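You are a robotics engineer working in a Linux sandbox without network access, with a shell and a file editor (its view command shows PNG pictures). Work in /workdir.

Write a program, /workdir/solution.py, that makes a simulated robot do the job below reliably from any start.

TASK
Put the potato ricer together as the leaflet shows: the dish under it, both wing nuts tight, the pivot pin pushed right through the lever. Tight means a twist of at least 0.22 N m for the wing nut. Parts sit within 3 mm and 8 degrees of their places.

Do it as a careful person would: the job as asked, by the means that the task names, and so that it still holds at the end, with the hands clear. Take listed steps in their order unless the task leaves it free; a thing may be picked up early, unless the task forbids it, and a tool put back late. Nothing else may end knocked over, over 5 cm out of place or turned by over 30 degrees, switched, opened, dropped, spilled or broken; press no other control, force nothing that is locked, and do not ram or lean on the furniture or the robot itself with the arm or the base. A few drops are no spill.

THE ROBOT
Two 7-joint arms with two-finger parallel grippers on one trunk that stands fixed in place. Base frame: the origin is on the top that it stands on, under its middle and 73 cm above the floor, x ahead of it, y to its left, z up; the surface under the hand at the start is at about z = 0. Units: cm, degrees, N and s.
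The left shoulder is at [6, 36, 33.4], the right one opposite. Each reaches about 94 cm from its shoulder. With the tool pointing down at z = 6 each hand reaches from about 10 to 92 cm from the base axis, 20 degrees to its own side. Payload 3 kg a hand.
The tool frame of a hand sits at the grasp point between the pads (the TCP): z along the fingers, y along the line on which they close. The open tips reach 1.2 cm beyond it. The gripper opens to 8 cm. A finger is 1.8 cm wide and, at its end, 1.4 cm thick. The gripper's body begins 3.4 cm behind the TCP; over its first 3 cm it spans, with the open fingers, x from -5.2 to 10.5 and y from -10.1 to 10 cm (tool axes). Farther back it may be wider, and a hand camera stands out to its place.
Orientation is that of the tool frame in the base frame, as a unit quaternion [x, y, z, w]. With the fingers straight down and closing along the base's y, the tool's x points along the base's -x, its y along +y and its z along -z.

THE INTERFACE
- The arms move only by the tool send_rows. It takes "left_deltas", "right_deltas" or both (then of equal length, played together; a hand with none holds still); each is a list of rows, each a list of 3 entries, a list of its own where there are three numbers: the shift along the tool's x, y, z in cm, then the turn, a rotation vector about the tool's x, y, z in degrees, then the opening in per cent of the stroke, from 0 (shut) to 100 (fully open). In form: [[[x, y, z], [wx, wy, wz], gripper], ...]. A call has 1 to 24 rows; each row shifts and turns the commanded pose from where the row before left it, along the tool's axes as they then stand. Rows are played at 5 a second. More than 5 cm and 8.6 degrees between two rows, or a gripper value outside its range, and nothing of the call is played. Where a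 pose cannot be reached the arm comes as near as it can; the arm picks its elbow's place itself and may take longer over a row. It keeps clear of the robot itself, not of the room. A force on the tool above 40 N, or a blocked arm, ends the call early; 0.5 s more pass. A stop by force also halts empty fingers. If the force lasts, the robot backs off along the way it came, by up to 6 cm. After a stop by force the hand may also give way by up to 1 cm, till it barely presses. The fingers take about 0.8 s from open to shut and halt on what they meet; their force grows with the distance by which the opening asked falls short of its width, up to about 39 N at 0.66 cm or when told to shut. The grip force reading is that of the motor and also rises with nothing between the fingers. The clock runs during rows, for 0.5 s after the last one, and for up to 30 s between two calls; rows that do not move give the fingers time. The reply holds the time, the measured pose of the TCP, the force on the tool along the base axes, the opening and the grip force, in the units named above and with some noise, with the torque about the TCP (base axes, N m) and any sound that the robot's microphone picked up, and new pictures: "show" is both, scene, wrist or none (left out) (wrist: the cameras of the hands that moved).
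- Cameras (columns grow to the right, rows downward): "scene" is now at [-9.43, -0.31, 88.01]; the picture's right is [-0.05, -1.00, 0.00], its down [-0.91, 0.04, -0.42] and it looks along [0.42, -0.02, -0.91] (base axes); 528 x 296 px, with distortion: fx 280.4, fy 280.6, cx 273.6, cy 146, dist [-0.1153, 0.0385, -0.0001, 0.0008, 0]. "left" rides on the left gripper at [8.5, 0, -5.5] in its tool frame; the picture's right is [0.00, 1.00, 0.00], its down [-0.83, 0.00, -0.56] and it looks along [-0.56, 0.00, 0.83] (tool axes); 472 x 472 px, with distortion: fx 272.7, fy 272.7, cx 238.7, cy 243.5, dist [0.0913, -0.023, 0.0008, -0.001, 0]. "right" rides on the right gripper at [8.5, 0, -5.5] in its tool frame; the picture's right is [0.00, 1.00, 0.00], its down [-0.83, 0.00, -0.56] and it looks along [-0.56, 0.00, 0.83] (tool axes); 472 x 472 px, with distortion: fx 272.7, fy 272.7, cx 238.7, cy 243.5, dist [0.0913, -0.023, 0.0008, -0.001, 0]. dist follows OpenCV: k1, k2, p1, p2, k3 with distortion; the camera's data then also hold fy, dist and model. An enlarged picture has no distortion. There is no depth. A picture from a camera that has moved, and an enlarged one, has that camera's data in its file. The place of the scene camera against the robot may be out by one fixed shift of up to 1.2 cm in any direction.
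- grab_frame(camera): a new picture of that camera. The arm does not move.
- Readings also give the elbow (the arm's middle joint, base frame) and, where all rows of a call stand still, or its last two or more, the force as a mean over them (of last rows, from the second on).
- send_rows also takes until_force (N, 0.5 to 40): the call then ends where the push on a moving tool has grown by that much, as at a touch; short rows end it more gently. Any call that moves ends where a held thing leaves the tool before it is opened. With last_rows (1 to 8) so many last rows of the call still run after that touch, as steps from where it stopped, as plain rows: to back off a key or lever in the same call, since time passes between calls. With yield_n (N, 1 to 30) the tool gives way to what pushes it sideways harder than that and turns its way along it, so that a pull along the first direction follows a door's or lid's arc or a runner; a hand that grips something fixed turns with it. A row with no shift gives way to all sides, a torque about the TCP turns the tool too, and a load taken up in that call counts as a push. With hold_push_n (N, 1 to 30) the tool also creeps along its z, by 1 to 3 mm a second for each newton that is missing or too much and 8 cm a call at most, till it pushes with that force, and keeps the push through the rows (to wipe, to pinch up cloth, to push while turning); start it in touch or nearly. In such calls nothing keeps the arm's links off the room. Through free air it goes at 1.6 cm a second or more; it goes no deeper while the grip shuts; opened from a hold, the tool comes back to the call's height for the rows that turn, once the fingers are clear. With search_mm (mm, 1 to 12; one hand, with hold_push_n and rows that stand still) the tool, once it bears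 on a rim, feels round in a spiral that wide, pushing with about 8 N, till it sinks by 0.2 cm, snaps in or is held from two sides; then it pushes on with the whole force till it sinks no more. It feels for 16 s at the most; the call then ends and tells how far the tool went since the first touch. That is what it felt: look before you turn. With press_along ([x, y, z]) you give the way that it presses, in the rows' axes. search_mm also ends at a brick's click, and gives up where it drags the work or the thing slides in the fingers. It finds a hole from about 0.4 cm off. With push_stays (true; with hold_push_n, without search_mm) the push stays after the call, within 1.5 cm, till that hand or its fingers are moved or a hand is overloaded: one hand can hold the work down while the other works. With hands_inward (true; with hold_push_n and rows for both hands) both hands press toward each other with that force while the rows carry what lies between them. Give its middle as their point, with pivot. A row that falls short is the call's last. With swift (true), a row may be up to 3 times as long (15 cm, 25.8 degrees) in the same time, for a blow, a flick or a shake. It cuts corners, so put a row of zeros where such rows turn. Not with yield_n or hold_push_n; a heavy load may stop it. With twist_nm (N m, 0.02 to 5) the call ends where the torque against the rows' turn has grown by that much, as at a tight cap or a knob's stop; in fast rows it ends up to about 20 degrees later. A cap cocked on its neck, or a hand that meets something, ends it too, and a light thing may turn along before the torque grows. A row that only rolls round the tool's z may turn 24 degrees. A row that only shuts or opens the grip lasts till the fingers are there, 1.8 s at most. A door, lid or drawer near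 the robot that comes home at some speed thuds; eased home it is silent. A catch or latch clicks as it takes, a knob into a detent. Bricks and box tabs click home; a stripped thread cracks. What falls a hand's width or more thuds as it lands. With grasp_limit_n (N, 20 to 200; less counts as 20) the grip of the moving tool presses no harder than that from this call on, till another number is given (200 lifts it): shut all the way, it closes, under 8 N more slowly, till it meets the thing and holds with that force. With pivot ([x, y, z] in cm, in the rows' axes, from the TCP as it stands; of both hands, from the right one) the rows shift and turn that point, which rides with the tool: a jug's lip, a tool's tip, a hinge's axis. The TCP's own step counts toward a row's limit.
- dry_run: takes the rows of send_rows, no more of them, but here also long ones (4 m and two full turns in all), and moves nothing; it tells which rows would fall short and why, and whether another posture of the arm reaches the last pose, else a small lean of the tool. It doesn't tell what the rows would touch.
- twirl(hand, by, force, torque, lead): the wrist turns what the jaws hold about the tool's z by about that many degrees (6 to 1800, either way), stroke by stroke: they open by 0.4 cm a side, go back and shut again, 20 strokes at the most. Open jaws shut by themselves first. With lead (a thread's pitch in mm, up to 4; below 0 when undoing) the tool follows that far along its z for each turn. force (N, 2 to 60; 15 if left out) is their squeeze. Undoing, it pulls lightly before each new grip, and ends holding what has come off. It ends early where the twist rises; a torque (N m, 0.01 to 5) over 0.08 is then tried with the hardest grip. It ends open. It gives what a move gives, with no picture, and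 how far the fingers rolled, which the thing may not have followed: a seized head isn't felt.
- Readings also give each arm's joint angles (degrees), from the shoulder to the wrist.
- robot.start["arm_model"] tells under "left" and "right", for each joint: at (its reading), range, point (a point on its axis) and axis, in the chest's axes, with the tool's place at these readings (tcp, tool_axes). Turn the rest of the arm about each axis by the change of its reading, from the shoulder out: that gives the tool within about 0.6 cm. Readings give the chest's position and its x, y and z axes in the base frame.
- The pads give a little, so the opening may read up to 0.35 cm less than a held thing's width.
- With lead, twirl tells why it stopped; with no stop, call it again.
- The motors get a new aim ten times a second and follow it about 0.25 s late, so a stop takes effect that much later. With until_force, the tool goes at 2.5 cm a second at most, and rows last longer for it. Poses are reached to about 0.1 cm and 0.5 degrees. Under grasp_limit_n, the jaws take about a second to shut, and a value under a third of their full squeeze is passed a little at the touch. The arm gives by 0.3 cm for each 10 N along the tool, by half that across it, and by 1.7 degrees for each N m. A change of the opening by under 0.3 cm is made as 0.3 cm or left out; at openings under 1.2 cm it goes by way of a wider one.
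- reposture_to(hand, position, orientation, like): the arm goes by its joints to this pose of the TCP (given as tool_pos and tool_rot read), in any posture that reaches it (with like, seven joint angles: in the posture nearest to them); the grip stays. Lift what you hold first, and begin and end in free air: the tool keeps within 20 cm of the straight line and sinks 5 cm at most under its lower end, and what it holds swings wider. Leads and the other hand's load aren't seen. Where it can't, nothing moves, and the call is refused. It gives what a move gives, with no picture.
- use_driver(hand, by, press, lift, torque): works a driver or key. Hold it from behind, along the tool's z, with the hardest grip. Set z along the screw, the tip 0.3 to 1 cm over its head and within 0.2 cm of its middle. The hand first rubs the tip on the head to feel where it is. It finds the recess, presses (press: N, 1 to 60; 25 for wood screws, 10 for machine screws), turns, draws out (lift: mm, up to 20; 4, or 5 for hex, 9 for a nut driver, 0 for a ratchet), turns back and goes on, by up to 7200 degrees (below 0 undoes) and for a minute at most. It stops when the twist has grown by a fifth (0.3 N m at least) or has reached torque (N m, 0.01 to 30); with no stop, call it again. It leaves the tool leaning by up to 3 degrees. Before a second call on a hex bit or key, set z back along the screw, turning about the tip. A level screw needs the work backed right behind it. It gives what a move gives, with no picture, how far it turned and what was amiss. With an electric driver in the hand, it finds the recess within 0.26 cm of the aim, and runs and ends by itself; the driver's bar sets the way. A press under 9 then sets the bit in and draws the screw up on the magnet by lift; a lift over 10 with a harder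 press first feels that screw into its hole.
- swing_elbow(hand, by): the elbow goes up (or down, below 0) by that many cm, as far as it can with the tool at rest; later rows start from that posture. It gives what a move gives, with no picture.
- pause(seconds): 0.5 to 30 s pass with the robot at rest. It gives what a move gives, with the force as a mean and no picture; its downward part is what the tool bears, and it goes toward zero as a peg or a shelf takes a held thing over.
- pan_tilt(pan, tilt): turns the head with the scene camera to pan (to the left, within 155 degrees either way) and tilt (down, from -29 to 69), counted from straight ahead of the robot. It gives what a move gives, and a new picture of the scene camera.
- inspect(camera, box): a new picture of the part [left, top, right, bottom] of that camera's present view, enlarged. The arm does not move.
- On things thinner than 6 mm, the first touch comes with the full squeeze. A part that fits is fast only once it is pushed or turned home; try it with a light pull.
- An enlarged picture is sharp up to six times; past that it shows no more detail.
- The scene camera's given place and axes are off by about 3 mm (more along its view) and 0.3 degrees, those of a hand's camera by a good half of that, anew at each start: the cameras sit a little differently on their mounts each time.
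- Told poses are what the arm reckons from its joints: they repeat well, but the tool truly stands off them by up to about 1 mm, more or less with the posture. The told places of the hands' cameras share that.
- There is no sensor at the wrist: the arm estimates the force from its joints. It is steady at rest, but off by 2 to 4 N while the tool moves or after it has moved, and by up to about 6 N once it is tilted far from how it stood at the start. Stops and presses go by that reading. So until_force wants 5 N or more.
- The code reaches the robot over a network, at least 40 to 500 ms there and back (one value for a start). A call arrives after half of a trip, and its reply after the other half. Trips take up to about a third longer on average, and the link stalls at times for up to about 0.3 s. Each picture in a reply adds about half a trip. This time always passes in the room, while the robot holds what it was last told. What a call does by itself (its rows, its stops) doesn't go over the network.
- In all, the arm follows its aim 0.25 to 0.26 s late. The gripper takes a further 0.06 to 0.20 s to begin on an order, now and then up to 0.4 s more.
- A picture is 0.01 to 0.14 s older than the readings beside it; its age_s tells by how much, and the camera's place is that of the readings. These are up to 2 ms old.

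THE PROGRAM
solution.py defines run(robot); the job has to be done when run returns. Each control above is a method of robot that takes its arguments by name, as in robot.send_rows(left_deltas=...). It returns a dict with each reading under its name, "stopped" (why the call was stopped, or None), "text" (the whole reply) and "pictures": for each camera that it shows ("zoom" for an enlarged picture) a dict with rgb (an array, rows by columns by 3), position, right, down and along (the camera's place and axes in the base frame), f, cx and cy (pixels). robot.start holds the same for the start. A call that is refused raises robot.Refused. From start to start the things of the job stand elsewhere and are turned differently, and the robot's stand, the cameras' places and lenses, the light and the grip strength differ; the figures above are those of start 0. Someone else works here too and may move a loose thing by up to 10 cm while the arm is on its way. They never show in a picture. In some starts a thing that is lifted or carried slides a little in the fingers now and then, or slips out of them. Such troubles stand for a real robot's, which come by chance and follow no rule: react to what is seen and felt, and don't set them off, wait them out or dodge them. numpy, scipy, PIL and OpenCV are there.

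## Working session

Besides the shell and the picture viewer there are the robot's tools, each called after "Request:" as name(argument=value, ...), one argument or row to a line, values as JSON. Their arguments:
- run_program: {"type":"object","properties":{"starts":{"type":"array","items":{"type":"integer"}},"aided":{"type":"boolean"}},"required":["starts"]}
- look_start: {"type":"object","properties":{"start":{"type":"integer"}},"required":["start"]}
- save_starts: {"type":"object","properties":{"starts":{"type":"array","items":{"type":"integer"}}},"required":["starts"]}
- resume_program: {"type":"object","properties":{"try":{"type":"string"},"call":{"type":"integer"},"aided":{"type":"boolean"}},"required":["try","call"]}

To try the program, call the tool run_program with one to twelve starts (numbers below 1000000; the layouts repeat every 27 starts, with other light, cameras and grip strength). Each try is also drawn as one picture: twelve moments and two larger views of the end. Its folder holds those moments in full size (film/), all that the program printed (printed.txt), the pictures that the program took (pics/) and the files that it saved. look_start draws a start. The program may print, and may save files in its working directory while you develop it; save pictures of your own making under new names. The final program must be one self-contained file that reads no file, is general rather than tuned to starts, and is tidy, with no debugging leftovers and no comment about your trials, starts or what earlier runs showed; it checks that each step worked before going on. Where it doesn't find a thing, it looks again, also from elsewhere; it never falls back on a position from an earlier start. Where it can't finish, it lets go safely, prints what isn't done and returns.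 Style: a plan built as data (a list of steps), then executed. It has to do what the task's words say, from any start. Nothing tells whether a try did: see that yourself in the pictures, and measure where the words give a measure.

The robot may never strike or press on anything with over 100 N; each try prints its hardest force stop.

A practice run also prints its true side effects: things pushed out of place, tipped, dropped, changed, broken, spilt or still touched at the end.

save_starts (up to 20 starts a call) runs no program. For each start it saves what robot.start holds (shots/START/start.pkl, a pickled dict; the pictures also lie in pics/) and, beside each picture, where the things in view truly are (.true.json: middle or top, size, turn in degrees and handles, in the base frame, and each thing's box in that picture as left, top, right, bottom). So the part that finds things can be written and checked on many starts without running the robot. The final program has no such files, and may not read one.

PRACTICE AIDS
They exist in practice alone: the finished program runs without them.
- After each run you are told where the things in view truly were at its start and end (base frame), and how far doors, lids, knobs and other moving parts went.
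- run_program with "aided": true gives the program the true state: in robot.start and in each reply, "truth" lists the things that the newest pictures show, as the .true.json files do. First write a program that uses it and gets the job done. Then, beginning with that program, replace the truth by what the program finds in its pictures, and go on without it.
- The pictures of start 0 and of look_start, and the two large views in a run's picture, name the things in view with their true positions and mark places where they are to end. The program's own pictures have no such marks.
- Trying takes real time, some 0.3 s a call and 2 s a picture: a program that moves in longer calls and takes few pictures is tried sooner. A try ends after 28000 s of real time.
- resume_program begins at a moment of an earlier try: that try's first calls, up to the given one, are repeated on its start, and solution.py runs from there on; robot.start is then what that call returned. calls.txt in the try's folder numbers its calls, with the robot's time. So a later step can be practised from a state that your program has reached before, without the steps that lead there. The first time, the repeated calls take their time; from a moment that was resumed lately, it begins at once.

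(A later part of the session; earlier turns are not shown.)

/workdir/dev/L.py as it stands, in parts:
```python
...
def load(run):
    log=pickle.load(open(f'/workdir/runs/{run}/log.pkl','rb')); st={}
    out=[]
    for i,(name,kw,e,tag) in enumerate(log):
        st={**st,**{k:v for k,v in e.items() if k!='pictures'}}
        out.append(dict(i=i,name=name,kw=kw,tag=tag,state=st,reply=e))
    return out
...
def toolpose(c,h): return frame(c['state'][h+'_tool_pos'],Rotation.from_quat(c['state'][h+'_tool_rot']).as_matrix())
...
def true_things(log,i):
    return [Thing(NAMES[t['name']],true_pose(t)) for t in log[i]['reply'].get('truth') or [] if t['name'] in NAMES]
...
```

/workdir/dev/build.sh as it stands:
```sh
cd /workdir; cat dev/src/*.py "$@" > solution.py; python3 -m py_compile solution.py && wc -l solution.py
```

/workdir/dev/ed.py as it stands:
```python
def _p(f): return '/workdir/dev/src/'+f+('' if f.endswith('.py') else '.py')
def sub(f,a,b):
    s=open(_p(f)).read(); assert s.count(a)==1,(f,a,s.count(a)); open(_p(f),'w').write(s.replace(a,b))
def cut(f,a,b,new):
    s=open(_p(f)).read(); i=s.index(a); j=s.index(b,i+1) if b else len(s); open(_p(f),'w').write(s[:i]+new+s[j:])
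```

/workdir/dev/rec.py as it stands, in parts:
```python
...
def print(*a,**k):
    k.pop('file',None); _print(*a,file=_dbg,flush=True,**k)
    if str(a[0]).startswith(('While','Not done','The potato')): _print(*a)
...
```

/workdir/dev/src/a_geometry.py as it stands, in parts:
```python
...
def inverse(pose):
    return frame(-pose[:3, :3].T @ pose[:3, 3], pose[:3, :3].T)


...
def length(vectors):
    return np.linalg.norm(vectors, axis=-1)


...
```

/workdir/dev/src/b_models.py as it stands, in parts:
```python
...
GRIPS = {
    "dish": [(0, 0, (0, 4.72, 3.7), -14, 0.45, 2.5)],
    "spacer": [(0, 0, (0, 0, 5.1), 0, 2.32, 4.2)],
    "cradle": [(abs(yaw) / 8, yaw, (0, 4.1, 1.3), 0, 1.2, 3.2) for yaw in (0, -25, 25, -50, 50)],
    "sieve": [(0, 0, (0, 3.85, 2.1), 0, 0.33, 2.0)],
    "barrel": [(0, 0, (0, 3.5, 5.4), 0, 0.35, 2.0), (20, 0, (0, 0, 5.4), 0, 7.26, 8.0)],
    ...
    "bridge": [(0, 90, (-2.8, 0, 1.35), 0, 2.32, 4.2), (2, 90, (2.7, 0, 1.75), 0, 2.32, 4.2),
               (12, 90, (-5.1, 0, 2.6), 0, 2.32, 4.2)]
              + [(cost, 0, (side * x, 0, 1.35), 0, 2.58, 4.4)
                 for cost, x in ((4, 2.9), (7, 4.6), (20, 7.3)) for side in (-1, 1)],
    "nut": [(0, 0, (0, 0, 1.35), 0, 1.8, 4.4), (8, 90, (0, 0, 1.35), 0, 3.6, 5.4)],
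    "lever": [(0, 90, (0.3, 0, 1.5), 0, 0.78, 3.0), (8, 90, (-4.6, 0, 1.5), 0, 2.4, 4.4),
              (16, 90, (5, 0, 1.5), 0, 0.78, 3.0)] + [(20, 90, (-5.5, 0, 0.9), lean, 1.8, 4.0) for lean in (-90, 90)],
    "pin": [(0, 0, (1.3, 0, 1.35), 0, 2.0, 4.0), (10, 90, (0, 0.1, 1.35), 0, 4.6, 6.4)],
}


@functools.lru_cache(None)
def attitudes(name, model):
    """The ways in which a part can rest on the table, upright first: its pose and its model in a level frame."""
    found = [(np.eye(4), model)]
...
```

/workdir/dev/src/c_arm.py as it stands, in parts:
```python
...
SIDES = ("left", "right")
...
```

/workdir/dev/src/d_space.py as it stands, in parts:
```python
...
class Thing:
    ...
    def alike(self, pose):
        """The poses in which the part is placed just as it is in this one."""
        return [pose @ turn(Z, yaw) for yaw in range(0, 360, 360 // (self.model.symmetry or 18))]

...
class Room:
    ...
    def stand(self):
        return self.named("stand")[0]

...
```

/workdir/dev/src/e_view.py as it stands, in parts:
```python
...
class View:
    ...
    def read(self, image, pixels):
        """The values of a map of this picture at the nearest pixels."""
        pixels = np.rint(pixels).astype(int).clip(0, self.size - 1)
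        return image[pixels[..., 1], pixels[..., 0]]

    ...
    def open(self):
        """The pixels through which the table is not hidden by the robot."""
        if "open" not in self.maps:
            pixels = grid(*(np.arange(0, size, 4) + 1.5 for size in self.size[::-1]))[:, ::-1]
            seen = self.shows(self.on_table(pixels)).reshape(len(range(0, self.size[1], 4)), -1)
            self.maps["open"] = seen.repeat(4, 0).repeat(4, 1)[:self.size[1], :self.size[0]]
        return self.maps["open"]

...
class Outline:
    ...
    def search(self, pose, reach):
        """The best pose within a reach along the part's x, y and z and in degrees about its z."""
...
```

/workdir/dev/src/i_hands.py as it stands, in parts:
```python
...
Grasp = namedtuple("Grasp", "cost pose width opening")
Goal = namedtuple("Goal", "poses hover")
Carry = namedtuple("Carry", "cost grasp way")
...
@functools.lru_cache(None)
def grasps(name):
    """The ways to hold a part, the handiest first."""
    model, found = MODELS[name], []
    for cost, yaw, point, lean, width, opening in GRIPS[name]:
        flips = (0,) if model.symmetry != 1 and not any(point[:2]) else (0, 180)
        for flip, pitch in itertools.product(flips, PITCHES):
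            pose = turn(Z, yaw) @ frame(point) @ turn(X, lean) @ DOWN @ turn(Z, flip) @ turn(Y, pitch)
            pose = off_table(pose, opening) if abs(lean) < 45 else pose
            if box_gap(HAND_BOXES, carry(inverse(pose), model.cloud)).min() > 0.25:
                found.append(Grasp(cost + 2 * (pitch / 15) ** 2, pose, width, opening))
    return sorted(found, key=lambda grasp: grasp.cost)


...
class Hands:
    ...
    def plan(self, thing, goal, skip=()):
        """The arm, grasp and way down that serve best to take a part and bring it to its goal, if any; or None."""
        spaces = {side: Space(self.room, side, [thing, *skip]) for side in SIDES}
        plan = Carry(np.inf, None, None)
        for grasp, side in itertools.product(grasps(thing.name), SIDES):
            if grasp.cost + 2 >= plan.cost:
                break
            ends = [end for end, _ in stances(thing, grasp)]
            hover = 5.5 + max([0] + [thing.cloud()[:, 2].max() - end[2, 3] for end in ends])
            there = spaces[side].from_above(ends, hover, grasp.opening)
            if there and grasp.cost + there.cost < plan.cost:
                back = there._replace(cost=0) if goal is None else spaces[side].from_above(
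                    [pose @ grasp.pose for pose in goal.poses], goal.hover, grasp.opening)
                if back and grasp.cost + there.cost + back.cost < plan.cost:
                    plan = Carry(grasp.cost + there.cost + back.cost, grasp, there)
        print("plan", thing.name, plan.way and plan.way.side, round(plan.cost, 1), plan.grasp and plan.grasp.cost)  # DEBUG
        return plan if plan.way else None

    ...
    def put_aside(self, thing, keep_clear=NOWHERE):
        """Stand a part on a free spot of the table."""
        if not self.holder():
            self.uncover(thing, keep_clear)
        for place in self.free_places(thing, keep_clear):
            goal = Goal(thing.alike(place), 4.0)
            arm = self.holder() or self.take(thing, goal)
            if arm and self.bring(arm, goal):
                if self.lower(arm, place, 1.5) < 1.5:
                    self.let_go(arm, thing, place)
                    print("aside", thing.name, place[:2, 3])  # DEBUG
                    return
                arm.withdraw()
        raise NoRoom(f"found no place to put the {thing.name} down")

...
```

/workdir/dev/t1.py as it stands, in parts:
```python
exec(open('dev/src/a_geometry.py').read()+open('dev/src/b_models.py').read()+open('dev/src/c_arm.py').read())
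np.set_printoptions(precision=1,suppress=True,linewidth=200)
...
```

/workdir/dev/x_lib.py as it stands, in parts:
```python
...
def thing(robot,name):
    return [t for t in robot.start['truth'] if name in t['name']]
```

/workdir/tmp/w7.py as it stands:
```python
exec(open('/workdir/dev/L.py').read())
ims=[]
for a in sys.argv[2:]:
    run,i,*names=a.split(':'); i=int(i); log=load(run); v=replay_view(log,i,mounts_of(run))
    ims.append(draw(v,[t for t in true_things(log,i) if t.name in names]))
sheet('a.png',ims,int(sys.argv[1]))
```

```bash
cd /workdir && python3 - <<'E'
exec(open('/workdir/dev/ed.py').read())
sub('b_models','''               (12, 90, (-5.1, 0, 2.6), 0, 2.32, 4.2)]
              + [(cost, 0, (side * x, 0, 1.35), 0, 2.58, 4.4)
                 for cost, x in ((4, 2.9), (7, 4.6), (20, 7.3)) for side in (-1, 1)],
''','''               (12, 90, (-5.1, 0, 2.6), 0, 2.32, 4.2)],
''')
sub('b_models','''(10, 90, (0, 0.1, 1.35), 0, 4.6, 6.4)],
}
''','''(10, 90, (0, 0.1, 1.35), 0, 4.6, 6.4)],
}

# Grips that serve to shift a part on the table, but let it swivel when it is pushed on to the stand.
ROUGH_GRIPS = {"bridge": [(cost, 0, (side * x, 0, 1.35), 0, 2.58, 4.4)
                          for cost, x in ((4, 2.9), (7, 4.6), (20, 7.3)) for side in (-1, 1)]}
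''')
sub('i_hands','''Goal = namedtuple("Goal", "poses hover")''','''Goal = namedtuple("Goal", "poses hover rough", defaults=[False])''')
sub('i_hands','''def grasps(name):''','''def grasps(name, rough=False):''')
sub('i_hands','''in GRIPS[name]:''','''in GRIPS[name] + ROUGH_GRIPS.get(name, []) * rough:''')
sub('i_hands','''itertools.product(grasps(thing.name), SIDES)''','''itertools.product(grasps(thing.name, goal is None or goal.rough), SIDES)''')
sub('i_hands','''goal = Goal(thing.alike(place), 4.0)''','''goal = Goal(thing.alike(place), 4.0, rough=True)''')
E
timeout 575 python3 dev/plansim.py 18 1 5 9 10 13 17 21 22 6 23 7 26 0 3 | cut -c1-330
```

```text
18 cpu 55 sim 558 site 9.0 [25.53  0.29] -94 ['dish'] disR5 disR10 disL12 spaR12 spaR20/2 craR10 sieL19 barL8 pluL12/2 briNinf briR62/25 briNinf briR88/25 briL14/2 nutNinf nutNinf nutNinf nutNinf nutNinf nutNinf nutNinf nutNinf nutR32/8 nutR27/16 levR47 pinL31/2
    While trying to put on the first wing nut: no hand can get at the nut.
1 cpu 57 sim 575 site 10.4 [31.05  0.18] -110 ['cradle', 'sieve'] craR4 craR10 sieL4 sieR11/2 disL14 spaR11 spaR17/8 craR10 sieR12 barL10 pluL13/2 briNinf briR52/25 briNinf briNinf briNinf briR68/22 briR10 nutR25 nutR25/2 levR34/24 pinR25/2
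5 cpu 42 sim 551 site 7.7 [31.54 -3.13] -99 ['cradle'] craL5 craL10/2 disL12 spaR10 spaL14/2 craL10 sieR22 barR9/2 pluR11/2 briNinf briR43/22 briR74/22 briL11/2 nutR14/2 nutR16/2 levR28/18 pinR27
9 cpu 51 sim 546 site 11.1 [25.73 -4.04] -98 ['dish'] disL6 disL9/2 disL9 spaR14/2 spaR16/8 craL14 sieL11 barL7 pluL13/2 briNinf briR41/25 briR69/25 briL12/2 nutR12/2 nutR24/8 levR34/24 pinR29/2
10 cpu 42 sim 525 site 5.5 [25.65 -3.69] -101 [] disR18 spaR10/2 spaR22/2 craL11 sieL16 barL7 pluL11/2 briNinf briR58/25 briR81/22 briL14 nutR31/18 nutR18/8 levR41/24 pinR31/2
13 cpu 55 sim 603 site 11.4 [31.78 -2.32] -112 ['dish', 'cradle'] craL7/3 craL11/3 disL5 disL8/2 disL12 spaR11 spaL18/8 craL9 sieR20 barL10 pluL13/2 briNinf briR45/22 briR57/15 briL14 nutR14 nutR16/2 levR26/18 pinNinf pinR17/12 pinR32/12 pinR14/2
17 cpu 53 sim 613 site 15.3 [30.17  0.02] -120 ['dish', 'cradle', 'nut'] nutR17/10 nutR23/10 craR6/3 craR11/3 disL5 disL9 disR14 spaR12/2 spaR12/2 craR10 sieR19 barL11 pluL14/2 briNinf briR57/25 briNinf briR69/22 briL16 nutL11/2 nutR32/8 levR41/8 pinR37/2
21 cpu 65 sim 601 site 14.8 [29.52  0.5 ] -118 ['dish', 'spacer', 'cradle'] craL4 craL8 spaL6/2 spaR12/2 disL8/2 disL10/2 disL11 spaR12 spaR12/2 craR9 sieR19 barL10 pluL14/2 briNinf briR78/22 briNinf briNinf briNinf briNinf briR88/22 briR12 nutR24/2 nutR12/2 levR28/18 pinR33/2
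22 cpu 53 sim 608 site 10.2 [28.97  1.41] -104 ['dish', 'cradle'] craL5 craR11 disL5 disL9 disL13 spaR13/2 spaL20/8 craR11 sieL16 barL10 pluR17/8 briNinf briR38/25 briR57/15 briR10/2 nutL43 nutR25/2 levR18 pinR19/2
6 cpu 45 sim 512 site 8.0 [31.51 -2.9 ] -106 ['cradle'] craL4 craL10/2 disL15 spaR10 spaR16/2 craR11 sieR18 barL10 pluR11/2 briR58/4 nutR15/2 nutR14/2 levR24 pinR20/2
23 cpu 45 sim 586 site 10.6 [27.72  0.56] -97 ['cradle', 'nut'] nutR15/10 nutR20/10 craL4 craR8/2 disL24 spaR15/2 spaL14/2 craL10 sieL14 barL10 pluR22/8 briNinf briR36/22 briR59/12 briL12/2 nutR12/2 nutR14/2 levR18 pinR28/2
7 cpu 46 sim 521 site 8.2 [26.18 -2.19] -99 ['dish'] disR5 disR11 disL10 spaR14/2 spaR15/8 craL49/3 sieL12 barL6 pluL10/2 briL21/2 nutR10 nutR17/2 levR29 pinR21/2
26 cpu 67 sim 575 site 6.9 [26.39  0.33] -93 ['dish'] disR6/2 disR12/2 disL11 spaR14/2 spaR22/2 craNinf craR12/8 craL17/8 craR15 sieR18 barR9/2 pluL13/2 briL44/2 nutR13/2 nutR13/2 levR28/18 pinR30/2
0 cpu 36 sim 502 site 12.6 [ 28.4 -17.6] -37 [] disL11 spaR23/8 spaR24/8 craR25 sieL14 barL5 pluL5 briL35/14 nutR52/10 nutR31/18 levR33/24 pinL17
3 cpu 59 sim 601 site 15.9 [31.12 -1.66] -108 ['dish', 'cradle', 'sieve'] craR7/2 craR12/2 disL5 disL11 sieL4 sieL7 disL12 spaL11/2 spaR51/2 craR15 sieL16 barL9 pluR15/8 briR39/4 nutR15/2 nutR37/8 levR28/18 pinR21/2
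```

```bash
cd /workdir && bash dev/build.sh dev/rec.py && df -h /workdir | tail -1 && free -m | head -2
```

```text
2240 solution.py
/dev/vda        252G  3.5G   78G   5% /
               total        used        free      shared  buff/cache   available
Mem:            3984         347        3383          13         477        3637
```

Request:
run_program(
  starts=[28,57,32,88,36,45,50,93],
  aided=true,
)

```text
start 28: the program ran to its end; ended at 478 s after 324 calls; force stops 0; side effects: ricer bridge is still touched; picture: runs/032_start28/film.png
truly, at the start (base frame, cm): ricer stand middle [21.9, -23.8, 9.2], turned -95.0 degrees; mash dish middle [14.4, -2.2, 2.2], turned -111.0 degrees; spacer tube middle [9.2, 11.3, 2.8], turned -101.0 degrees; spacer tube middle [15.0, 12.1, 2.8], turned -61.0 degrees; ricer cradle middle [34.0, 2.7, 0.5], turned -93.0 degrees; ricing sieve middle [34.7, -13.4, 1.0], turned -91.0 degrees; ricer barrel middle [38.7, -26.5, 3.0], turned -105.0 degrees; ricer plunger middle [35.3, -38.4, 5.5], turned -79.0 degrees; ricer lever middle [21.9, -60.6, 0.9], turned -113.0 degrees; pivot pin middle [31.9, -50.3, 1.0], turned -66.0 degrees; wing nut middle [14.2, 17.7, 1.0], turned -98.0 degrees; wing nut middle [37.1, -48.9, 1.0], turned -78.0 degrees; ricer leaflet middle [54.8, -20.0, 13.3], turned -91.0 degrees
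truly, at the end (base frame, cm): ricer stand middle [29.9, -0.5, 9.2], turned -113.0 degrees; mash dish middle [29.9, -0.4, 3.7], turned -46.0 degrees; spacer tube middle [27.1, -6.9, 4.3], turned -79.0 degrees; ricer cradle middle [29.8, -0.5, 7.5], turned -113.0 degrees; ricing sieve middle [29.9, -0.6, 8.4], turned -145.0 degrees; ricer barrel middle [29.9, -0.6, 10.7], turned -179.0 degrees; ricer plunger middle [30.0, -0.7, 13.2], turned -153.0 degrees; ricer bridge middle [10.2, -42.0, 48.8], turned -35.0 degrees; ricer lever middle [21.9, -60.6, 0.9], turned -113.0 degrees; pivot pin middle [31.9, -50.3, 1.0], turned -66.0 degrees; wing nut middle [14.2, 17.7, 1.0], turned -98.0 degrees
While trying to put the bridge on the posts: found no place to put the bridge down.
While trying to put the bridge on the posts: found no place to put the bridge down.
While trying to put the bridge on the posts: reposture_to was refused: it found no way there; nothing moved.
While trying to put the bridge on the posts: reposture_to was refused: it found no way there; nothing moved.
While trying to put the bridge on the posts: reposture_to was refused: it found no way there; nothing moved.
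While trying to put the bridge on the posts: reposture_to was refused: it found no way there; nothing moved.
While trying to put the bridge on the posts: reposture_to was refused: it found no way there; nothing moved.
While trying to put the bridge on the posts: reposture_to was refused: it found no way there; nothing moved.
Not done: put the bridge on the posts; put on the first wing nut; tighten the first wing nut; put on the second wing nut; tighten the second wing nut; lay the lever in the bridge; line up the eye of the lever; put the pivot pin in; press the pivot pin home; take the hands away.

start 57: the program ran to its end; ended at 1180 s after 645 calls; force stops 2, the hardest at 40 N; side effects: none; picture: runs/032_start57/film.png
truly, at the start (base frame, cm): ricer stand middle [21.4, -32.8, 9.2], turned -74.0 degrees; mash dish middle [19.0, -14.8, 2.2], turned -86.0 degrees; spacer tube middle [2.4, -7.7, 2.8], turned -89.0 degrees; spacer tube middle [18.7, -4.8, 2.8], turned -96.0 degrees; ricer cradle middle [32.6, -10.8, 0.5], turned -88.0 degrees; ricing sieve middle [35.4, -26.2, 1.0], turned -91.0 degrees; ricer barrel middle [36.6, -37.0, 3.0], turned -101.0 degrees; ricer plunger middle [36.6, -48.0, 5.5], turned -88.0 degrees; ricer bridge middle [21.2, -55.2, 2.4], turned -80.0 degrees; ricer lever middle [23.1, -71.1, 0.9], turned -84.0 degrees; pivot pin middle [34.6, -57.8, 1.0], turned -58.0 degrees; wing nut middle [16.2, 9.2, 1.0], turned -70.0 degrees; wing nut middle [40.2, -61.9, 1.0], turned -44.0 degrees; ricer leaflet middle [53.4, -33.8, 13.3], turned -87.0 degrees
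truly, at the end (base frame, cm): ricer stand middle [31.5, -0.2, 9.2], turned -110.0 degrees; mash dish middle [31.5, -0.2, 3.7], turned 64.0 degrees; spacer tube middle [29.1, -6.7, 4.3], turned 108.0 degrees; spacer tube middle [33.9, 6.4, 4.3], turned -45.0 degrees; ricer cradle middle [31.5, -0.2, 7.5], turned -110.0 degrees; ricing sieve middle [31.6, -0.2, 8.4], turned -20.0 degrees; ricer barrel middle [31.6, -0.3, 10.7], turned 167.0 degrees; ricer plunger middle [31.6, -0.2, 13.2], turned -79.0 degrees; ricer bridge middle [31.7, -0.3, 18.2], turned -110.0 degrees; ricer lever middle [27.7, 1.2, 19.5], turned -110.0 degrees; pivot pin middle [35.8, -3.1, 19.4], turned -110.0 degrees; wing nut middle [33.9, 6.4, 17.8], turned -145.0 degrees; wing nut middle [29.0, -6.7, 17.8], turned 37.0 degrees
While trying to set the stand within reach: the cradle slipped out of the right hand.
While trying to slip on the second spacer: no free way for the right arm.
The potato ricer is put together.

start 32: the program ran to its end; ended at 1060 s after 598 calls; force stops 1, the hardest at 40 N; side effects: none; picture: runs/032_start32/film.png
truly, at the start (base frame, cm): ricer stand middle [27.4, -22.1, 9.2], turned -79.0 degrees; mash dish middle [11.6, -16.2, 2.2], turned -115.0 degrees; spacer tube middle [17.2, 0.0, 2.8], turned -72.0 degrees; spacer tube middle [22.6, 7.4, 2.8], turned -63.0 degrees; ricer cradle middle [36.2, -0.6, 0.5], turned -92.0 degrees; ricing sieve middle [41.3, -14.7, 1.0], turned -90.0 degrees; ricer barrel middle [41.4, -27.3, 3.0], turned -101.0 degrees; ricer plunger middle [40.8, -38.2, 5.5], turned -89.0 degrees; ricer bridge middle [23.6, -45.1, 2.4], turned -82.0 degrees; ricer lever middle [27.6, -60.7, 0.9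], turned -106.0 degrees; pivot pin middle [36.7, -47.8, 1.0], turned -89.0 degrees; wing nut middle [24.9, 14.9, 1.0], turned -52.0 degrees; wing nut middle [42.7, -50.3, 1.0], turned -76.0 degrees; ricer leaflet middle [58.3, -20.9, 13.3], turned -87.0 degrees
truly, at the end (base frame, cm): ricer stand middle [30.0, -1.1, 9.2], turned -116.0 degrees; mash dish middle [30.2, -1.1, 3.7], turned 168.0 degrees; spacer tube middle [27.0, -7.3, 4.3], turned -68.0 degrees; spacer tube middle [33.0, 5.2, 4.3], turned -82.0 degrees; ricer cradle middle [30.1, -1.1, 7.5], turned -116.0 degrees; ricing sieve middle [30.1, -1.1, 8.4], turned 173.0 degrees; ricer barrel middle [30.1, -1.2, 10.7], turned -177.0 degrees; ricer plunger middle [30.1, -1.1, 13.2], turned -25.0 degrees; ricer bridge middle [30.2, -1.2, 18.2], turned -116.0 degrees; ricer lever middle [26.0, 0.7, 19.5], turned -116.0 degrees; pivot pin middle [36.7, -47.8, 1.0], turned -89.0 degrees; wing nut middle [33.1, 5.2, 17.8], turned -143.0 degrees; wing nut middle [27.0, -7.4, 17.8], turned 17.0 degrees
While trying to slide the cradle down the posts: the fingers did not close properly on the cradle.
While trying to line up the eye of the lever: the fingers did not close properly on the lever.
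While trying to line up the eye of the lever: no hand reaches the lever.
While trying to line up the eye of the lever: the fingers did not close properly on the lever.
While trying to line up the eye of the lever: the fingers did not close properly on the lever.
While trying to line up the eye of the lever: the fingers did not close properly on the lever.
While trying to line up the eye of the lever: the fingers did not close properly on the lever.
While trying to line up the eye of the lever: the fingers did not close properly on the lever.
While trying to line up the eye of the lever: the fingers did not close properly on the lever.
Not done: line up the eye of the lever; put the pivot pin in; press the pivot pin home; take the hands away.

start 88: the program ran to its end; ended at 1007 s after 562 calls; force stops 0; side effects: none; picture: runs/032_start88/film.png
truly, at the start (base frame, cm): ricer stand middle [23.7, -15.9, 9.2], turned -93.0 degrees; mash dish middle [17.0, 2.1, 2.2], turned -79.0 degrees; spacer tube middle [22.1, 11.1, 2.8], turned -106.0 degrees; spacer tube middle [30.3, 13.9, 2.8], turned -76.0 degrees; ricer cradle middle [41.2, 8.2, 0.5], turned -83.0 degrees; ricing sieve middle [38.6, -9.0, 1.0], turned -99.0 degrees; ricer barrel middle [40.4, -22.7, 3.0], turned -99.0 degrees; ricer plunger middle [42.1, -32.5, 5.5], turned -102.0 degrees; ricer bridge middle [24.9, -36.2, 2.4], turned -87.0 degrees; ricer lever middle [34.3, -55.9, 0.9], turned -58.0 degrees; pivot pin middle [39.1, -43.2, 1.0], turned -121.0 degrees; wing nut middle [34.8, 23.7, 1.0], turned -79.0 degrees; wing nut middle [49.2, -44.1, 1.0], turned -97.0 degrees; ricer leaflet middle [59.6, -6.9, 13.3], turned -89.0 degrees; green lid knob middle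 [23.5, -67.5, 1.7], turned -180.0 degrees; short vented board middle [37.5, -80.5, 3.2], turned -90.0 degrees
truly, at the end (base frame, cm): ricer stand middle [26.7, -1.0, 9.2], turned -102.0 degrees; mash dish middle [26.7, -0.9, 3.7], turned -82.0 degrees; spacer tube middle [28.1, 5.8, 4.3], turned -110.0 degrees; spacer tube middle [25.3, -7.9, 4.3], turned -50.0 degrees; ricer cradle middle [26.7, -1.0, 7.5], turned -102.0 degrees; ricing sieve middle [26.8, -1.1, 8.4], turned -81.0 degrees; ricer barrel middle [26.7, -1.1, 10.7], turned -139.0 degrees; ricer plunger middle [26.7, -1.0, 13.2], turned -29.0 degrees; ricer bridge middle [26.9, -1.1, 18.2], turned -102.0 degrees; ricer lever middle [22.7, -0.2, 19.5], turned -102.0 degrees; pivot pin middle [31.3, -3.2, 19.4], turned -101.0 degrees; wing nut middle [28.1, 5.9, 17.8], turned -137.0 degrees; wing nut middle [25.3, -7.9, 17.8], turned 43.0 degrees
While trying to put the plunger in the barrel: the plunger slipped out of the left hand.
While trying to lay the lever in the bridge: the lever slipped out of the right hand.
The potato ricer is put together.

start 36: the program ran to its end; ended at 1003 s after 551 calls; force stops 0; side effects: none; picture: runs/032_start36/film.png
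truly, at the start (base frame, cm): ricer stand middle [22.2, -21.0, 9.2], turned -79.0 degrees; mash dish middle [16.4, -2.3, 2.2], turned -73.0 degrees; spacer tube middle [21.0, 9.1, 2.8], turned -62.0 degrees; spacer tube middle [25.4, 12.8, 2.8], turned -92.0 degrees; ricer cradle middle [39.7, 0.6, 0.5], turned -98.0 degrees; ricing sieve middle [42.2, -14.5, 1.0], turned -86.0 degrees; ricer barrel middle [43.4, -27.5, 3.0], turned -94.0 degrees; ricer plunger middle [41.2, -37.0, 5.5], turned -77.0 degrees; ricer bridge middle [24.3, -44.3, 2.4], turned -79.0 degrees; ricer lever middle [24.9, -58.9, 0.9], turned -88.0 degrees; pivot pin middle [38.0, -49.8, 1.0], turned -79.0 degrees; wing nut middle [24.8, 18.2, 1.0], turned -66.0 degrees; wing nut middle [38.6, -56.5, 1.0], turned -47.0 degrees; ricer leaflet middle [60.1, -26.8, 13.3], turned -90.0 degrees
truly, at the end (base frame, cm): ricer stand middle [25.5, -3.6, 9.2], turned -101.0 degrees; mash dish middle [25.6, -3.6, 3.7], turned -18.0 degrees; spacer tube middle [26.8, 3.3, 4.3], turned -65.0 degrees; spacer tube middle [24.2, -10.5, 4.3], turned -74.0 degrees; ricer cradle middle [25.6, -3.6, 7.5], turned -101.0 degrees; ricing sieve middle [25.6, -3.6, 8.4], turned -168.0 degrees; ricer barrel middle [25.6, -3.6, 10.7], turned -175.0 degrees; ricer plunger middle [25.6, -3.6, 13.2], turned 2.0 degrees; ricer bridge middle [25.8, -3.6, 18.2], turned -101.0 degrees; ricer lever middle [21.6, -2.8, 19.5], turned -100.0 degrees; pivot pin middle [30.2, -5.6, 19.4], turned -101.0 degrees; wing nut middle [26.8, 3.3, 17.8], turned -141.0 degrees; wing nut middle [24.2, -10.5, 17.8], turned 40.0 degrees
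The potato ricer is put together.

start 45: the program ran to its end; ended at 984 s after 542 calls; force stops 0; side effects: none; picture: runs/032_start45/film.png
truly, at the start (base frame, cm): ricer stand middle [22.9, -18.3, 9.2], turned -67.0 degrees; mash dish middle [17.2, 3.2, 2.2], turned -109.0 degrees; spacer tube middle [6.5, 6.0, 2.8], turned -99.0 degrees; spacer tube middle [16.4, 12.7, 2.8], turned -95.0 degrees; ricer cradle middle [38.7, 4.2, 0.5], turned -68.0 degrees; ricing sieve middle [40.2, -11.8, 1.0], turned -105.0 degrees; ricer barrel middle [41.0, -22.5, 3.0], turned -95.0 degrees; ricer plunger middle [40.6, -35.2, 5.5], turned -89.0 degrees; ricer bridge middle [23.3, -39.8, 2.4], turned -90.0 degrees; ricer lever middle [18.8, -55.0, 0.9], turned -112.0 degrees; pivot pin middle [32.9, -42.3, 1.0], turned -81.0 degrees; wing nut middle [19.0, 19.9, 1.0], turned -107.0 degrees; wing nut middle [37.2, -44.2, 1.0], turned -96.0 degrees; ricer leaflet middle [59.0, -22.2, 13.3], turned -86.0 degrees; green lid knob middle [23.5, -67.5, 1.7], turned -180.0 degrees; short vented board middle [33.5, -80.5, 3.2], turned -90.0 degrees
truly, at the end (base frame, cm): ricer stand middle [25.1, 1.2, 9.2], turned -101.0 degrees; mash dish middle [25.2, 1.3, 3.7], turned -172.0 degrees; spacer tube middle [23.8, -5.6, 4.3], turned -83.0 degrees; spacer tube middle [26.4, 8.1, 4.3], turned -94.0 degrees; ricer cradle middle [25.1, 1.3, 7.5], turned -101.0 degrees; ricing sieve middle [25.2, 1.3, 8.4], turned -166.0 degrees; ricer barrel middle [25.2, 1.3, 10.7], turned -77.0 degrees; ricer plunger middle [25.1, 1.2, 13.2], turned 11.0 degrees; ricer bridge middle [25.3, 1.1, 18.2], turned -101.0 degrees; ricer lever middle [21.1, 2.0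, 19.5], turned -101.0 degrees; pivot pin middle [29.8, -0.9, 19.4], turned -101.0 degrees; wing nut middle [26.4, 8.1, 17.8], turned -138.0 degrees; wing nut middle [23.8, -5.6, 17.8], turned -135.0 degrees
While trying to put on the first wing nut: no hand can get at the nut.
The potato ricer is put together.

start 50: the program ran to its end; ended at 316 s after 225 calls; force stops 0; side effects: none; picture: runs/032_start50/film.png
truly, at the start (base frame, cm): ricer stand middle [24.2, -30.9, 9.2], turned -80.0 degrees; mash dish middle [7.9, -20.1, 2.2], turned -109.0 degrees; spacer tube middle [13.9, -5.8, 2.8], turned -119.0 degrees; spacer tube middle [17.1, 0.8, 2.8], turned -57.0 degrees; ricer cradle middle [34.5, -3.4, 0.5], turned -107.0 degrees; ricing sieve middle [38.1, -19.5, 1.0], turned -92.0 degrees; ricer barrel middle [38.6, -36.5, 3.0], turned -85.0 degrees; ricer plunger middle [31.7, -47.4, 5.5], turned -69.0 degrees; ricer lever middle [27.8, -70.9, 0.9], turned -86.0 degrees; wing nut middle [22.2, 4.7, 1.0], turned -64.0 degrees; wing nut middle [40.4, -60.0, 1.0], turned -79.0 degrees; ricer leaflet middle [54.7, -28.9, 13.3], turned -90.0 degrees
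truly, at the end (base frame, cm): ricer stand middle [24.2, -30.9, 9.2], turned -80.0 degrees; mash dish middle [7.9, -20.1, 2.2], turned -109.0 degrees; spacer tube middle [13.9, -5.8, 2.8], turned -119.0 degrees; spacer tube middle [17.1, 0.8, 2.8], turned -57.0 degrees; ricer cradle middle [43.6, 20.6, 0.5], turned -5.0 degrees; ricing sieve middle [38.1, -19.5, 1.0], turned -92.0 degrees; ricer barrel middle [38.6, -36.5, 3.0], turned -85.0 degrees; ricer plunger middle [31.7, -47.4, 5.5], turned -69.0 degrees; ricer bridge middle [10.2, -53.9, 2.4], turned -83.0 degrees; ricer lever middle [27.8, -70.9, 0.9], turned -86.0 degrees; pivot pin middle [20.1, -59.9, 1.0], turned -89.0 degrees; wing nut middle [43.9, 8.1, 1.0], turned -65.0 degrees; wing nut middle [40.4, -60.0, 1.0], turned -79.0 degrees
While trying to set the stand within reach: the cradle slipped out of the right hand.
While trying to set the stand within reach: the fingers met something on the way to the cradle.
While trying to set the stand within reach: the cradle slipped out of the right hand.
While trying to set the stand within reach: the cradle slipped out of the left hand.
While trying to set the stand within reach: the cradle slipped out of the left hand.
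While trying to set the stand within reach: the cradle slipped out of the left hand.
While trying to set the stand within reach: the cradle slipped out of the left hand.
While trying to set the stand within reach: the cradle slipped out of the left hand.
Not done: set the stand within reach; put the dish in its ring; slip on the first spacer; slip on the second spacer; slide the cradle down the posts; put the sieve in the cradle; put the barrel in the sieve; put the plunger in the barrel; put the bridge on the posts; put on the first wing nut; tighten the first wing nut; put on the second wing nut; tighten the second wing nut; lay the lever in the bridge; line up the eye of the lever; put the pivot pin in; press the pivot pin home; take the hands away.

start 93: the program ran to its end; ended at 1015 s after 620 calls; force stops 0; side effects: none; picture: runs/032_start93/film.png
truly, at the start (base frame, cm): ricer stand middle [23.0, 33.4, 9.2], turned -102.0 degrees; ricer cradle middle [37.5, 57.0, 0.5], turned -94.0 degrees; ricing sieve middle [40.9, 41.1, 1.0], turned -107.0 degrees; ricer barrel middle [41.9, 28.1, 3.0], turned -89.0 degrees; ricer plunger middle [36.4, 15.0, 5.5], turned -105.0 degrees; ricer bridge middle [17.0, 12.3, 2.4], turned -86.0 degrees; ricer lever middle [34.5, -1.6, 0.9], turned -100.0 degrees; pivot pin middle [43.9, 14.9, 1.0], turned -71.0 degrees; wing nut middle [45.5, 5.2, 1.0], turned -60.0 degrees; ricer leaflet middle [57.8, 31.1, 13.3], turned -91.0 degrees
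truly, at the end (base frame, cm): ricer stand middle [17.2, 4.7, 9.2], turned -102.0 degrees; mash dish middle [17.4, 4.7, 3.7], turned -178.0 degrees; spacer tube middle [18.7, 11.6, 4.3], turned -172.0 degrees; spacer tube middle [15.8, -2.1, 4.3], turned 118.0 degrees; ricer cradle middle [17.3, 4.7, 7.5], turned 78.0 degrees; ricing sieve middle [17.3, 4.6, 8.4], turned 150.0 degrees; ricer barrel middle [17.3, 4.7, 10.7], turned -31.0 degrees; ricer plunger middle [17.3, 4.7, 13.2], turned -66.0 degrees; ricer bridge middle [17.5, 4.7, 18.2], turned -102.0 degrees; ricer lever middle [13.3, 5.7, 19.5], turned -101.0 degrees; pivot pin middle [21.9, 2.7, 19.4], turned -102.0 degrees; wing nut middle [15.8, -2.1, 17.8], turned 45.0 degrees; wing nut middle [18.6, 11.6, 17.8], turned 49.0 degrees
While trying to put on the second wing nut: the nut slipped out of the left hand.
While trying to put the pivot pin in: no hand can get at the pin.
While trying to put the pivot pin in: the fingers met something on the way to the pin.
While trying to put the pivot pin in: the fingers met something on the way to the pin.
While trying to put the pivot pin in: found no place to put the pin down.
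While trying to put the pivot pin in: found no place to put the pin down.
While trying to put the pivot pin in: no hand can get at the pin.
The potato ricer is put together.
```

```bash
cd /workdir; echo "--- 50"; sed -n '/== 2/,$p' runs/032_start50/dbg.txt | cut -c1-170 | head -90
```

```text
--- 50
== 2 set the stand within reach 47.5 #62 cpu 39
site 10.8 [27.62  1.29] 83 ['cradle', 'nut']
plan nut right 14.4 10.0
plan nut right 17.9 10.0
   located nut 0.62 err [ 0.04 -0.03  0.  ] yaw 0.1 tilt 0.0/0 #66 cpu 42
grip nut 3.52 24.0
hold nut [-0.04  0.   -0.05  0.17  2.1   0.5 ] 0.68
   held nut 0.68 err [ 0.07 -0.    0.04] yaw -0.7 tilt 2.3/3 #71 cpu 45
hold nut [-0.01 -0.   -0.01  0.07  0.8  -0.13] 0.6
   held nut 0.60 err [ 0.07 -0.01 -0.1 ] yaw -0.1 tilt 0.5/0 #74 cpu 49
   #76 send_rows stopped in row 9 (right hand): the force on the tool changed by as much as was asked; the  
lower nut -0.06 [ 0.    0.1  -0.06] [1.0, -1.2, 2.3] #76 cpu 49
aside nut [44.  8.]
site 6.8 [27.62  1.29] 83 ['cradle']
plan cradle left 4.9 0.0
plan cradle right 9.3 2.0
   located cradle 0.88 err [ 0.07 -0.09  0.  ] yaw -0.1 tilt 0.0/0 #82 cpu 54
grip cradle 1.38 24.8
   #86 send_rows stopped in row 3 (right hand): the held thing left the tool; the commanded pose is now the 
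While trying to set the stand within reach: the cradle slipped out of the right hand.
site 6.8 [27.62  1.29] 83 ['cradle']
identify cradle 0.68@35,-3/0
plan cradle right 4.6 2.0
plan cradle right 9.0 2.0
   located cradle 0.87 err [-0.01 -0.03  0.  ] yaw 0.4 tilt 0.0/0 #100 cpu 60
   #102 send_rows stopped in row 11 (right hand): the force on the tool changed by as much as was asked; the 
While trying to set the stand within reach: the fingers met something on the way to the cradle.
site 6.8 [27.62  1.29] 83 ['cradle']
plan cradle left 4.8 0.0
plan cradle right 10.2 3.125
not located cradle 0.02
identify cradle 0.62@36,3/0
plan cradle right 7.4 0.0
   located cradle 0.87 err [-0.04 -0.06  0.  ] yaw -0.2 tilt 0.0/0 #122 cpu 69
grip cradle 1.45 24.5
hold cradle [-0.01  0.02 -0.02 -0.4   0.04  0.51] 0.77
   held cradle 0.77 err [-0.08 -0.14  0.15] yaw 0.3 tilt 0.5/1 #127 cpu 71
hold cradle [-0.   -0.01 -0.   -0.32  0.1   0.17] 0.72
   held cradle 0.72 err [ 0.05 -0.04  0.23] yaw 0.2 tilt 0.3/1 #130 cpu 72
   #131 send_rows stopped in row 2 (right hand): the held thing left the tool; the commanded pose is now the 
While trying to set the stand within reach: the cradle slipped out of the right hand.
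site 2.8 [27.62  1.29] 83 []
identify cradle 0.63@40,22/0
plan cradle right 5.0 0.0
plan cradle left 9.2 2.0
   located cradle 0.85 err [-0.04  0.05  0.  ] yaw 0.1 tilt 0.0/0 #148 cpu 79
grip cradle 1.35 24.5
   #152 send_rows stopped in row 3 (left hand): the held thing left the tool; the commanded pose is now the  
While trying to set the stand within reach: the cradle slipped out of the left hand.
site 2.8 [27.62  1.29] 83 []
identify cradle 0.63@40,23/0
plan cradle right 5.1 0.0
plan cradle left 8.6 2.0
   located cradle 0.87 err [0.02 0.02 0.  ] yaw -0.5 tilt 0.0/0 #166 cpu 84
grip cradle 1.35 24.1
   #170 send_rows stopped in row 4 (left hand): the held thing left the tool; the commanded pose is now the  
While trying to set the stand within reach: the cradle slipped out of the left hand.
site 2.8 [27.62  1.29] 83 []
identify cradle 0.63@41,22/0
plan cradle left 4.7 2.0
plan cradle left 8.2 2.0
   located cradle 0.85 err [-0.05 -0.03  0.  ] yaw -0.2 tilt 0.0/0 #184 cpu 90
grip cradle 1.4 24.1
   #188 send_rows stopped in row 4 (left hand): the held thing left the tool; the commanded pose is now the  
While trying to set the stand within reach: the cradle slipped out of the left hand.
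site 2.8 [27.62  1.29] 83 []
identify cradle 0.61@42,22/0
plan cradle left 3.6 2.0
plan cradle left 5.3 2.0
   located cradle 0.86 err [ 0.01 -0.04  0.  ] yaw 0.1 tilt 0.0/0 #202 cpu 94
grip cradle 1.4 24.4
   #206 send_rows stopped in row 4 (left hand): the held thing left the tool; the commanded pose is now the  
While trying to set the stand within reach: the cradle slipped out of the left hand.
site 2.8 [27.62  1.29] 83 []
identify cradle 0.62@43,21/0
plan cradle left 3.5 2.0
plan cradle left 7.1 2.0
   located cradle 0.86 err [0.01 0.02 0.  ] yaw 0.1 tilt 0.0/0 #220 cpu 98
grip cradle 1.4 23.8
   #224 send_rows stopped in row 4 (left hand): the held thing left the tool; the commanded pose is now the  
While trying to set the stand within reach: the cradle slipped out of the left hand.
Not done: set the stand within reach; put the dish in its ring; slip on the first spacer; slip on the second spacer; slide the cradle down the posts; put the sieve in the
```

```bash
cd /workdir && echo "--- 28"; sed -n '/== 10/,$p' runs/032_start28/dbg.txt | cut -c1-150 | head -40; echo "--- 32";  sed -n '/== 15/,$p' runs/032_start32/dbg.txt | cut -c1-150 | head -42; grep -H "40 N\|force on the tool was\|above" runs/032_start{57,32}/dbg.txt | cut -c1-200
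```

```text
--- 28
== 10 put the bridge on the posts 405.7 #253 cpu 123
plan bridge None inf None
plan bridge right 53.4 25.0
plan bridge None inf None
plan bridge right 62.0 25.0
   located bridge 0.77 err [ 0.01 -0.01  0.  ] yaw -0.3 tilt 0.0/0 #258 cpu 126
grip bridge 2.57 23.8
hold bridge [-0.01 -0.01  0.01 -0.23  0.13 -0.14] 0.74
   held bridge 0.74 err [ 0.05 -0.04  0.17] yaw -0.2 tilt 0.4/1 #263 cpu 128
hold bridge [ 0.03 -0.    0.05  0.29 -5.09  0.25] 0.71
   held bridge 0.71 err [-0.21  0.15  0.92] yaw -0.5 tilt 5.0/5 #267 cpu 130
While trying to put the bridge on the posts: found no place to put the bridge down.
hold bridge [ -0.07  -0.01   0.36  -0.24 -15.89  -0.47] 0.69
   held bridge 0.69 err [-0.16 -0.71  2.44] yaw 0.4 tilt 15.2/16 #272 cpu 131
hold bridge [  0.11  -0.     0.1    0.29 -10.9    0.57] 0.71
   held bridge 0.71 err [-0.18 -0.45  1.84] yaw 0.4 tilt 10.9/12 #276 cpu 132
While trying to put the bridge on the posts: found no place to put the bridge down.
   #278 REFUSED reposture_to it found no way there; nothing moved
   #280 REFUSED reposture_to it found no way there; nothing moved
   #282 REFUSED reposture_to it found no way there; nothing moved
   #284 REFUSED reposture_to it found no way there; nothing moved
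While trying to put the bridge on the posts: reposture_to was refused: it found no way there; nothing moved.
   #285 REFUSED reposture_to it found no way there; nothing moved
   #287 REFUSED reposture_to it found no way there; nothing moved
   #289 REFUSED reposture_to it found no way there; nothing moved
   #291 REFUSED reposture_to it found no way there; nothing moved
While trying to put the bridge on the posts: reposture_to was refused: it found no way there; nothing moved.
   #292 REFUSED reposture_to it found no way there; nothing moved
   #294 REFUSED reposture_to it found no way there; nothing moved
   #296 REFUSED reposture_to it found no way there; nothing moved
   #298 REFUSED reposture_to it found no way there; nothing moved
While trying to put the bridge on the posts: reposture_to was refused: it found no way there; nothing moved.
   #299 REFUSED reposture_to it found no way there; nothing moved
   #301 REFUSED reposture_to it found no way there; nothing moved
   #303 REFUSED reposture_to it found no way there; nothing moved
   #305 REFUSED reposture_to it found no way there; nothing moved
While trying to put the bridge on the posts: reposture_to was refused: it found no way there; nothing moved.
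   #306 REFUSED reposture_to it found no way there; nothing moved
   #308 REFUSED reposture_to it found no way there; nothing moved
   #310 REFUSED reposture_to it found no way there; nothing moved
--- 32
== 15 lay the lever in the bridge 897.3 #500 cpu 174
plan lever right 29.2 18.0
   located lever 0.70 err [-0.38  0.08  0.  ] yaw -0.1 tilt 0.0/0 #506 cpu 174
grip lever 0.77 28.2
guide bridge [ 0.07 -0.01  0.04  0.    0.   -0.1 ] 0.69
   stand stand 0.69 err [0.08 0.06 0.  ] yaw 0.0 tilt 0.0/0 #513 cpu 175
   #515 send_rows stopped in row 11 (right hand): the force on the tool changed by as much as was asked; the 
lower lever 0.36 [-0.07  0.06  0.36] [0.2, 0.1, 3.5] #515 cpu 175
   #516 send_rows stopped in row 2 (right hand): it sank and bears again, or is held from two sides; the com the right tool went since the first touch
felt lever -0.05 [-0.95  0.34 -0.05] [1.1, -0.1, 2.3] #516 cpu 175
seat lever [ 0.1  -0.41  0.02  0.09  0.38  0.2 ] 0.77
   seated lever 0.77 err [ 0.53 -0.11  0.  ] yaw 0.0 tilt 0.0/0 #519 cpu 175
== 16 line up the eye of the lever 943.7 #519 cpu 175
guide bridge [ 0.04  0.05  0.05 -0.01  0.06  0.09] 0.72
   stand stand 0.72 err [0.11 0.   0.  ] yaw 0.1 tilt 0.0/0 #523 cpu 175
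lever [ 0.06 -0.53  0.01  0.   -0.    0.05] 0.75
   lever lever 0.75 err [0.08 0.06 0.  ] yaw 0.1 tilt 0.0/0 #524 cpu 175
grip lever 2.38 28.3
While trying to line up the eye of the lever: the fingers did not close properly on the lever.
While trying to line up the eye of the lever: no hand reaches the lever.
guide bridge [ 0.07 -0.08 -0.01 -0.02 -0.01 -0.04] 0.71
   stand stand 0.71 err [ 0.   -0.03  0.  ] yaw 0.1 tilt 0.0/0 #534 cpu 176
lever [ 0.07  0.02  0.01 -0.    0.    0.05] 0.8
   lever lever 0.80 err [-0.01  0.02  0.  ] yaw 0.1 tilt 0.0/0 #535 cpu 176
grip lever 2.35 28.2
While trying to line up the eye of the lever: the fingers did not close properly on the lever.
guide bridge [-0.12 -0.02  0.03  0.02  0.03 -0.11] 0.69
   stand stand 0.69 err [0.04 0.09 0.  ] yaw -0.0 tilt 0.0/0 #545 cpu 177
lever [ 0.08 -0.02  0.   -0.01  0.   -0.07] 0.77
   lever lever 0.77 err [0.01 0.16 0.  ] yaw -0.0 tilt 0.0/0 #546 cpu 177
grip lever 2.38 28.2
While trying to line up the eye of the lever: the fingers did not close properly on the lever.
guide bridge [ 0.08  0.05 -0.01  0.01  0.01  0.09] 0.67
   stand stand 0.67 err [ 0.05 -0.    0.  ] yaw 0.0 tilt 0.0/0 #556 cpu 178
lever [ 0.08  0.09 -0.   -0.    0.   -0.11] 0.77
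   lever lever 0.77 err [0.1  0.02 0.  ] yaw 0.0 tilt 0.0/0 #557 cpu 178
grip lever 2.35 28.2
While trying to line up the eye of the lever: the fingers did not close properly on the lever.
guide bridge [-0.03  0.06  0.06 -0.    0.03  0.08] 0.5
   stand stand 0.50 err [0.11 0.   0.  ] yaw 0.1 tilt 0.0/0 #567 cpu 178
lever [ 0.08 -0.09  0.   -0.01  0.    0.11] 0.78
   lever lever 0.78 err [0.08 0.06 0.  ] yaw 0.1 tilt 0.0/0 #568 cpu 178
runs/032_start57/dbg.txt:   #67 send_rows stopped in row 12 (right hand): the force on the tool passed its limit at 40 N (the readin 
runs/032_start57/dbg.txt:   #222 send_rows stopped in row 12 (right hand): the force on the tool passed its limit at 40 N (the readin 
runs/032_start32/dbg.txt:   #170 send_rows stopped in row 1 (right hand): the force on the tool passed its limit at 40 N (the reading 
```

```bash
cd /workdir && cat > tmp/z3.py <<'E'
exec(open('/workdir/dev/L.py').read())
import re
for f in sorted(glob.glob('runs/03[12]*/dbg.txt')):
    run=f.split('/')[1]; L=open(f).read().split('\n')
    if not os.path.exists(f'runs/{run}/log.pkl'): continue
    log=None
    for k,l in enumerate(L):
        if l.startswith('grip cradle'):
            log=log or load(run); i=int(re.search(r'#(\d+)',L[k-1])[1]); side=log[i]['kw']['camera']
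            t=[t for t in true_things(log,i) if t.name=='cradle'][0]
            j=next(j for j in range(i,i+6) if log[j]['name']=='send_rows' and log[j]['kw'][side+'_deltas'][-1][2]==0)
            T=toolpose(log[j],side); rel=inverse(t.pose)@T
            nxt=[x for x in L[k+1:k+8] if x.startswith(('   held','While'))][:2]
            print(run[4:],l[12:],'z %.2f r %.2f az %.0f pitch %.0f'%(T[2,3],length(rel[:2,3]),np.degrees(np.arctan2(rel[1,3],rel[0,3]))%180,np.degrees(np.arcsin(T[2,0]))),log[j]['state'][side+'_wrist_force'],[('SLIP' if 'slipped' in x else re.search(r'tilt \S+',x)[0] if 'tilt' in x else x[-30:]) for x in nxt])
E
python3 tmp/z3.py; python3 tmp/w7.py 3 032_start50:127 032_start50:130 032_start50:220
```

```text
start54 1.45 37.3 z 1.24 r 4.09 az 91 pitch -0 [1.9, 0.8, -1.1] ['tilt 0.1/0', 'tilt 0.4/0']
start65 1.47 23.2 z 1.25 r 3.88 az 90 pitch 0 [1.4, 0.4, -0.9] ['tilt 0.5/1', 'tilt 1.6/3']
start66 1.46 29.3 z 1.33 r 4.07 az 91 pitch -0 [-0.1, -0.9, -1.0] ['tilt 0.7/1', 'tilt 0.7/1']
start76 1.44 29.3 z 1.29 r 4.28 az 91 pitch 0 [0.1, 0.9, 2.0] ['tilt 0.5/0', 'tilt 0.1/1']
start76 1.48 29.4 z 1.27 r 4.08 az 91 pitch -0 [-0.7, 0.0, 0.4] ['tilt 0.3/1', 'tilt 0.6/1']
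start28 1.45 23.8 z 1.41 r 4.06 az 91 pitch -0 [-0.5, -0.9, 0.4] ['tilt 1.4/1', 'tilt 1.2/1']
start28 1.45 24.0 z 1.34 r 4.08 az 90 pitch 0 [0.9, -1.8, 0.4] ['tilt 0.3/1', 'tilt 0.0/1']
start32 1.39 27.8 z 1.56 r 4.00 az 87 pitch 15 [0.7, 0.6, 1.7] ['tilt 0.8/10', 'tilt 6.6/10']Traceback (most recent call last):
  File "/workdir/tmp/z3.py", line 9, in <module>
    log=log or load(run); i=int(re.search(r'#(\d+)',L[k-1])[1]); side=log[i]['kw']['camera']
                                                                      ~~~~~~~~~~~~^^^^^^^^^^
KeyError: 'camera'
```

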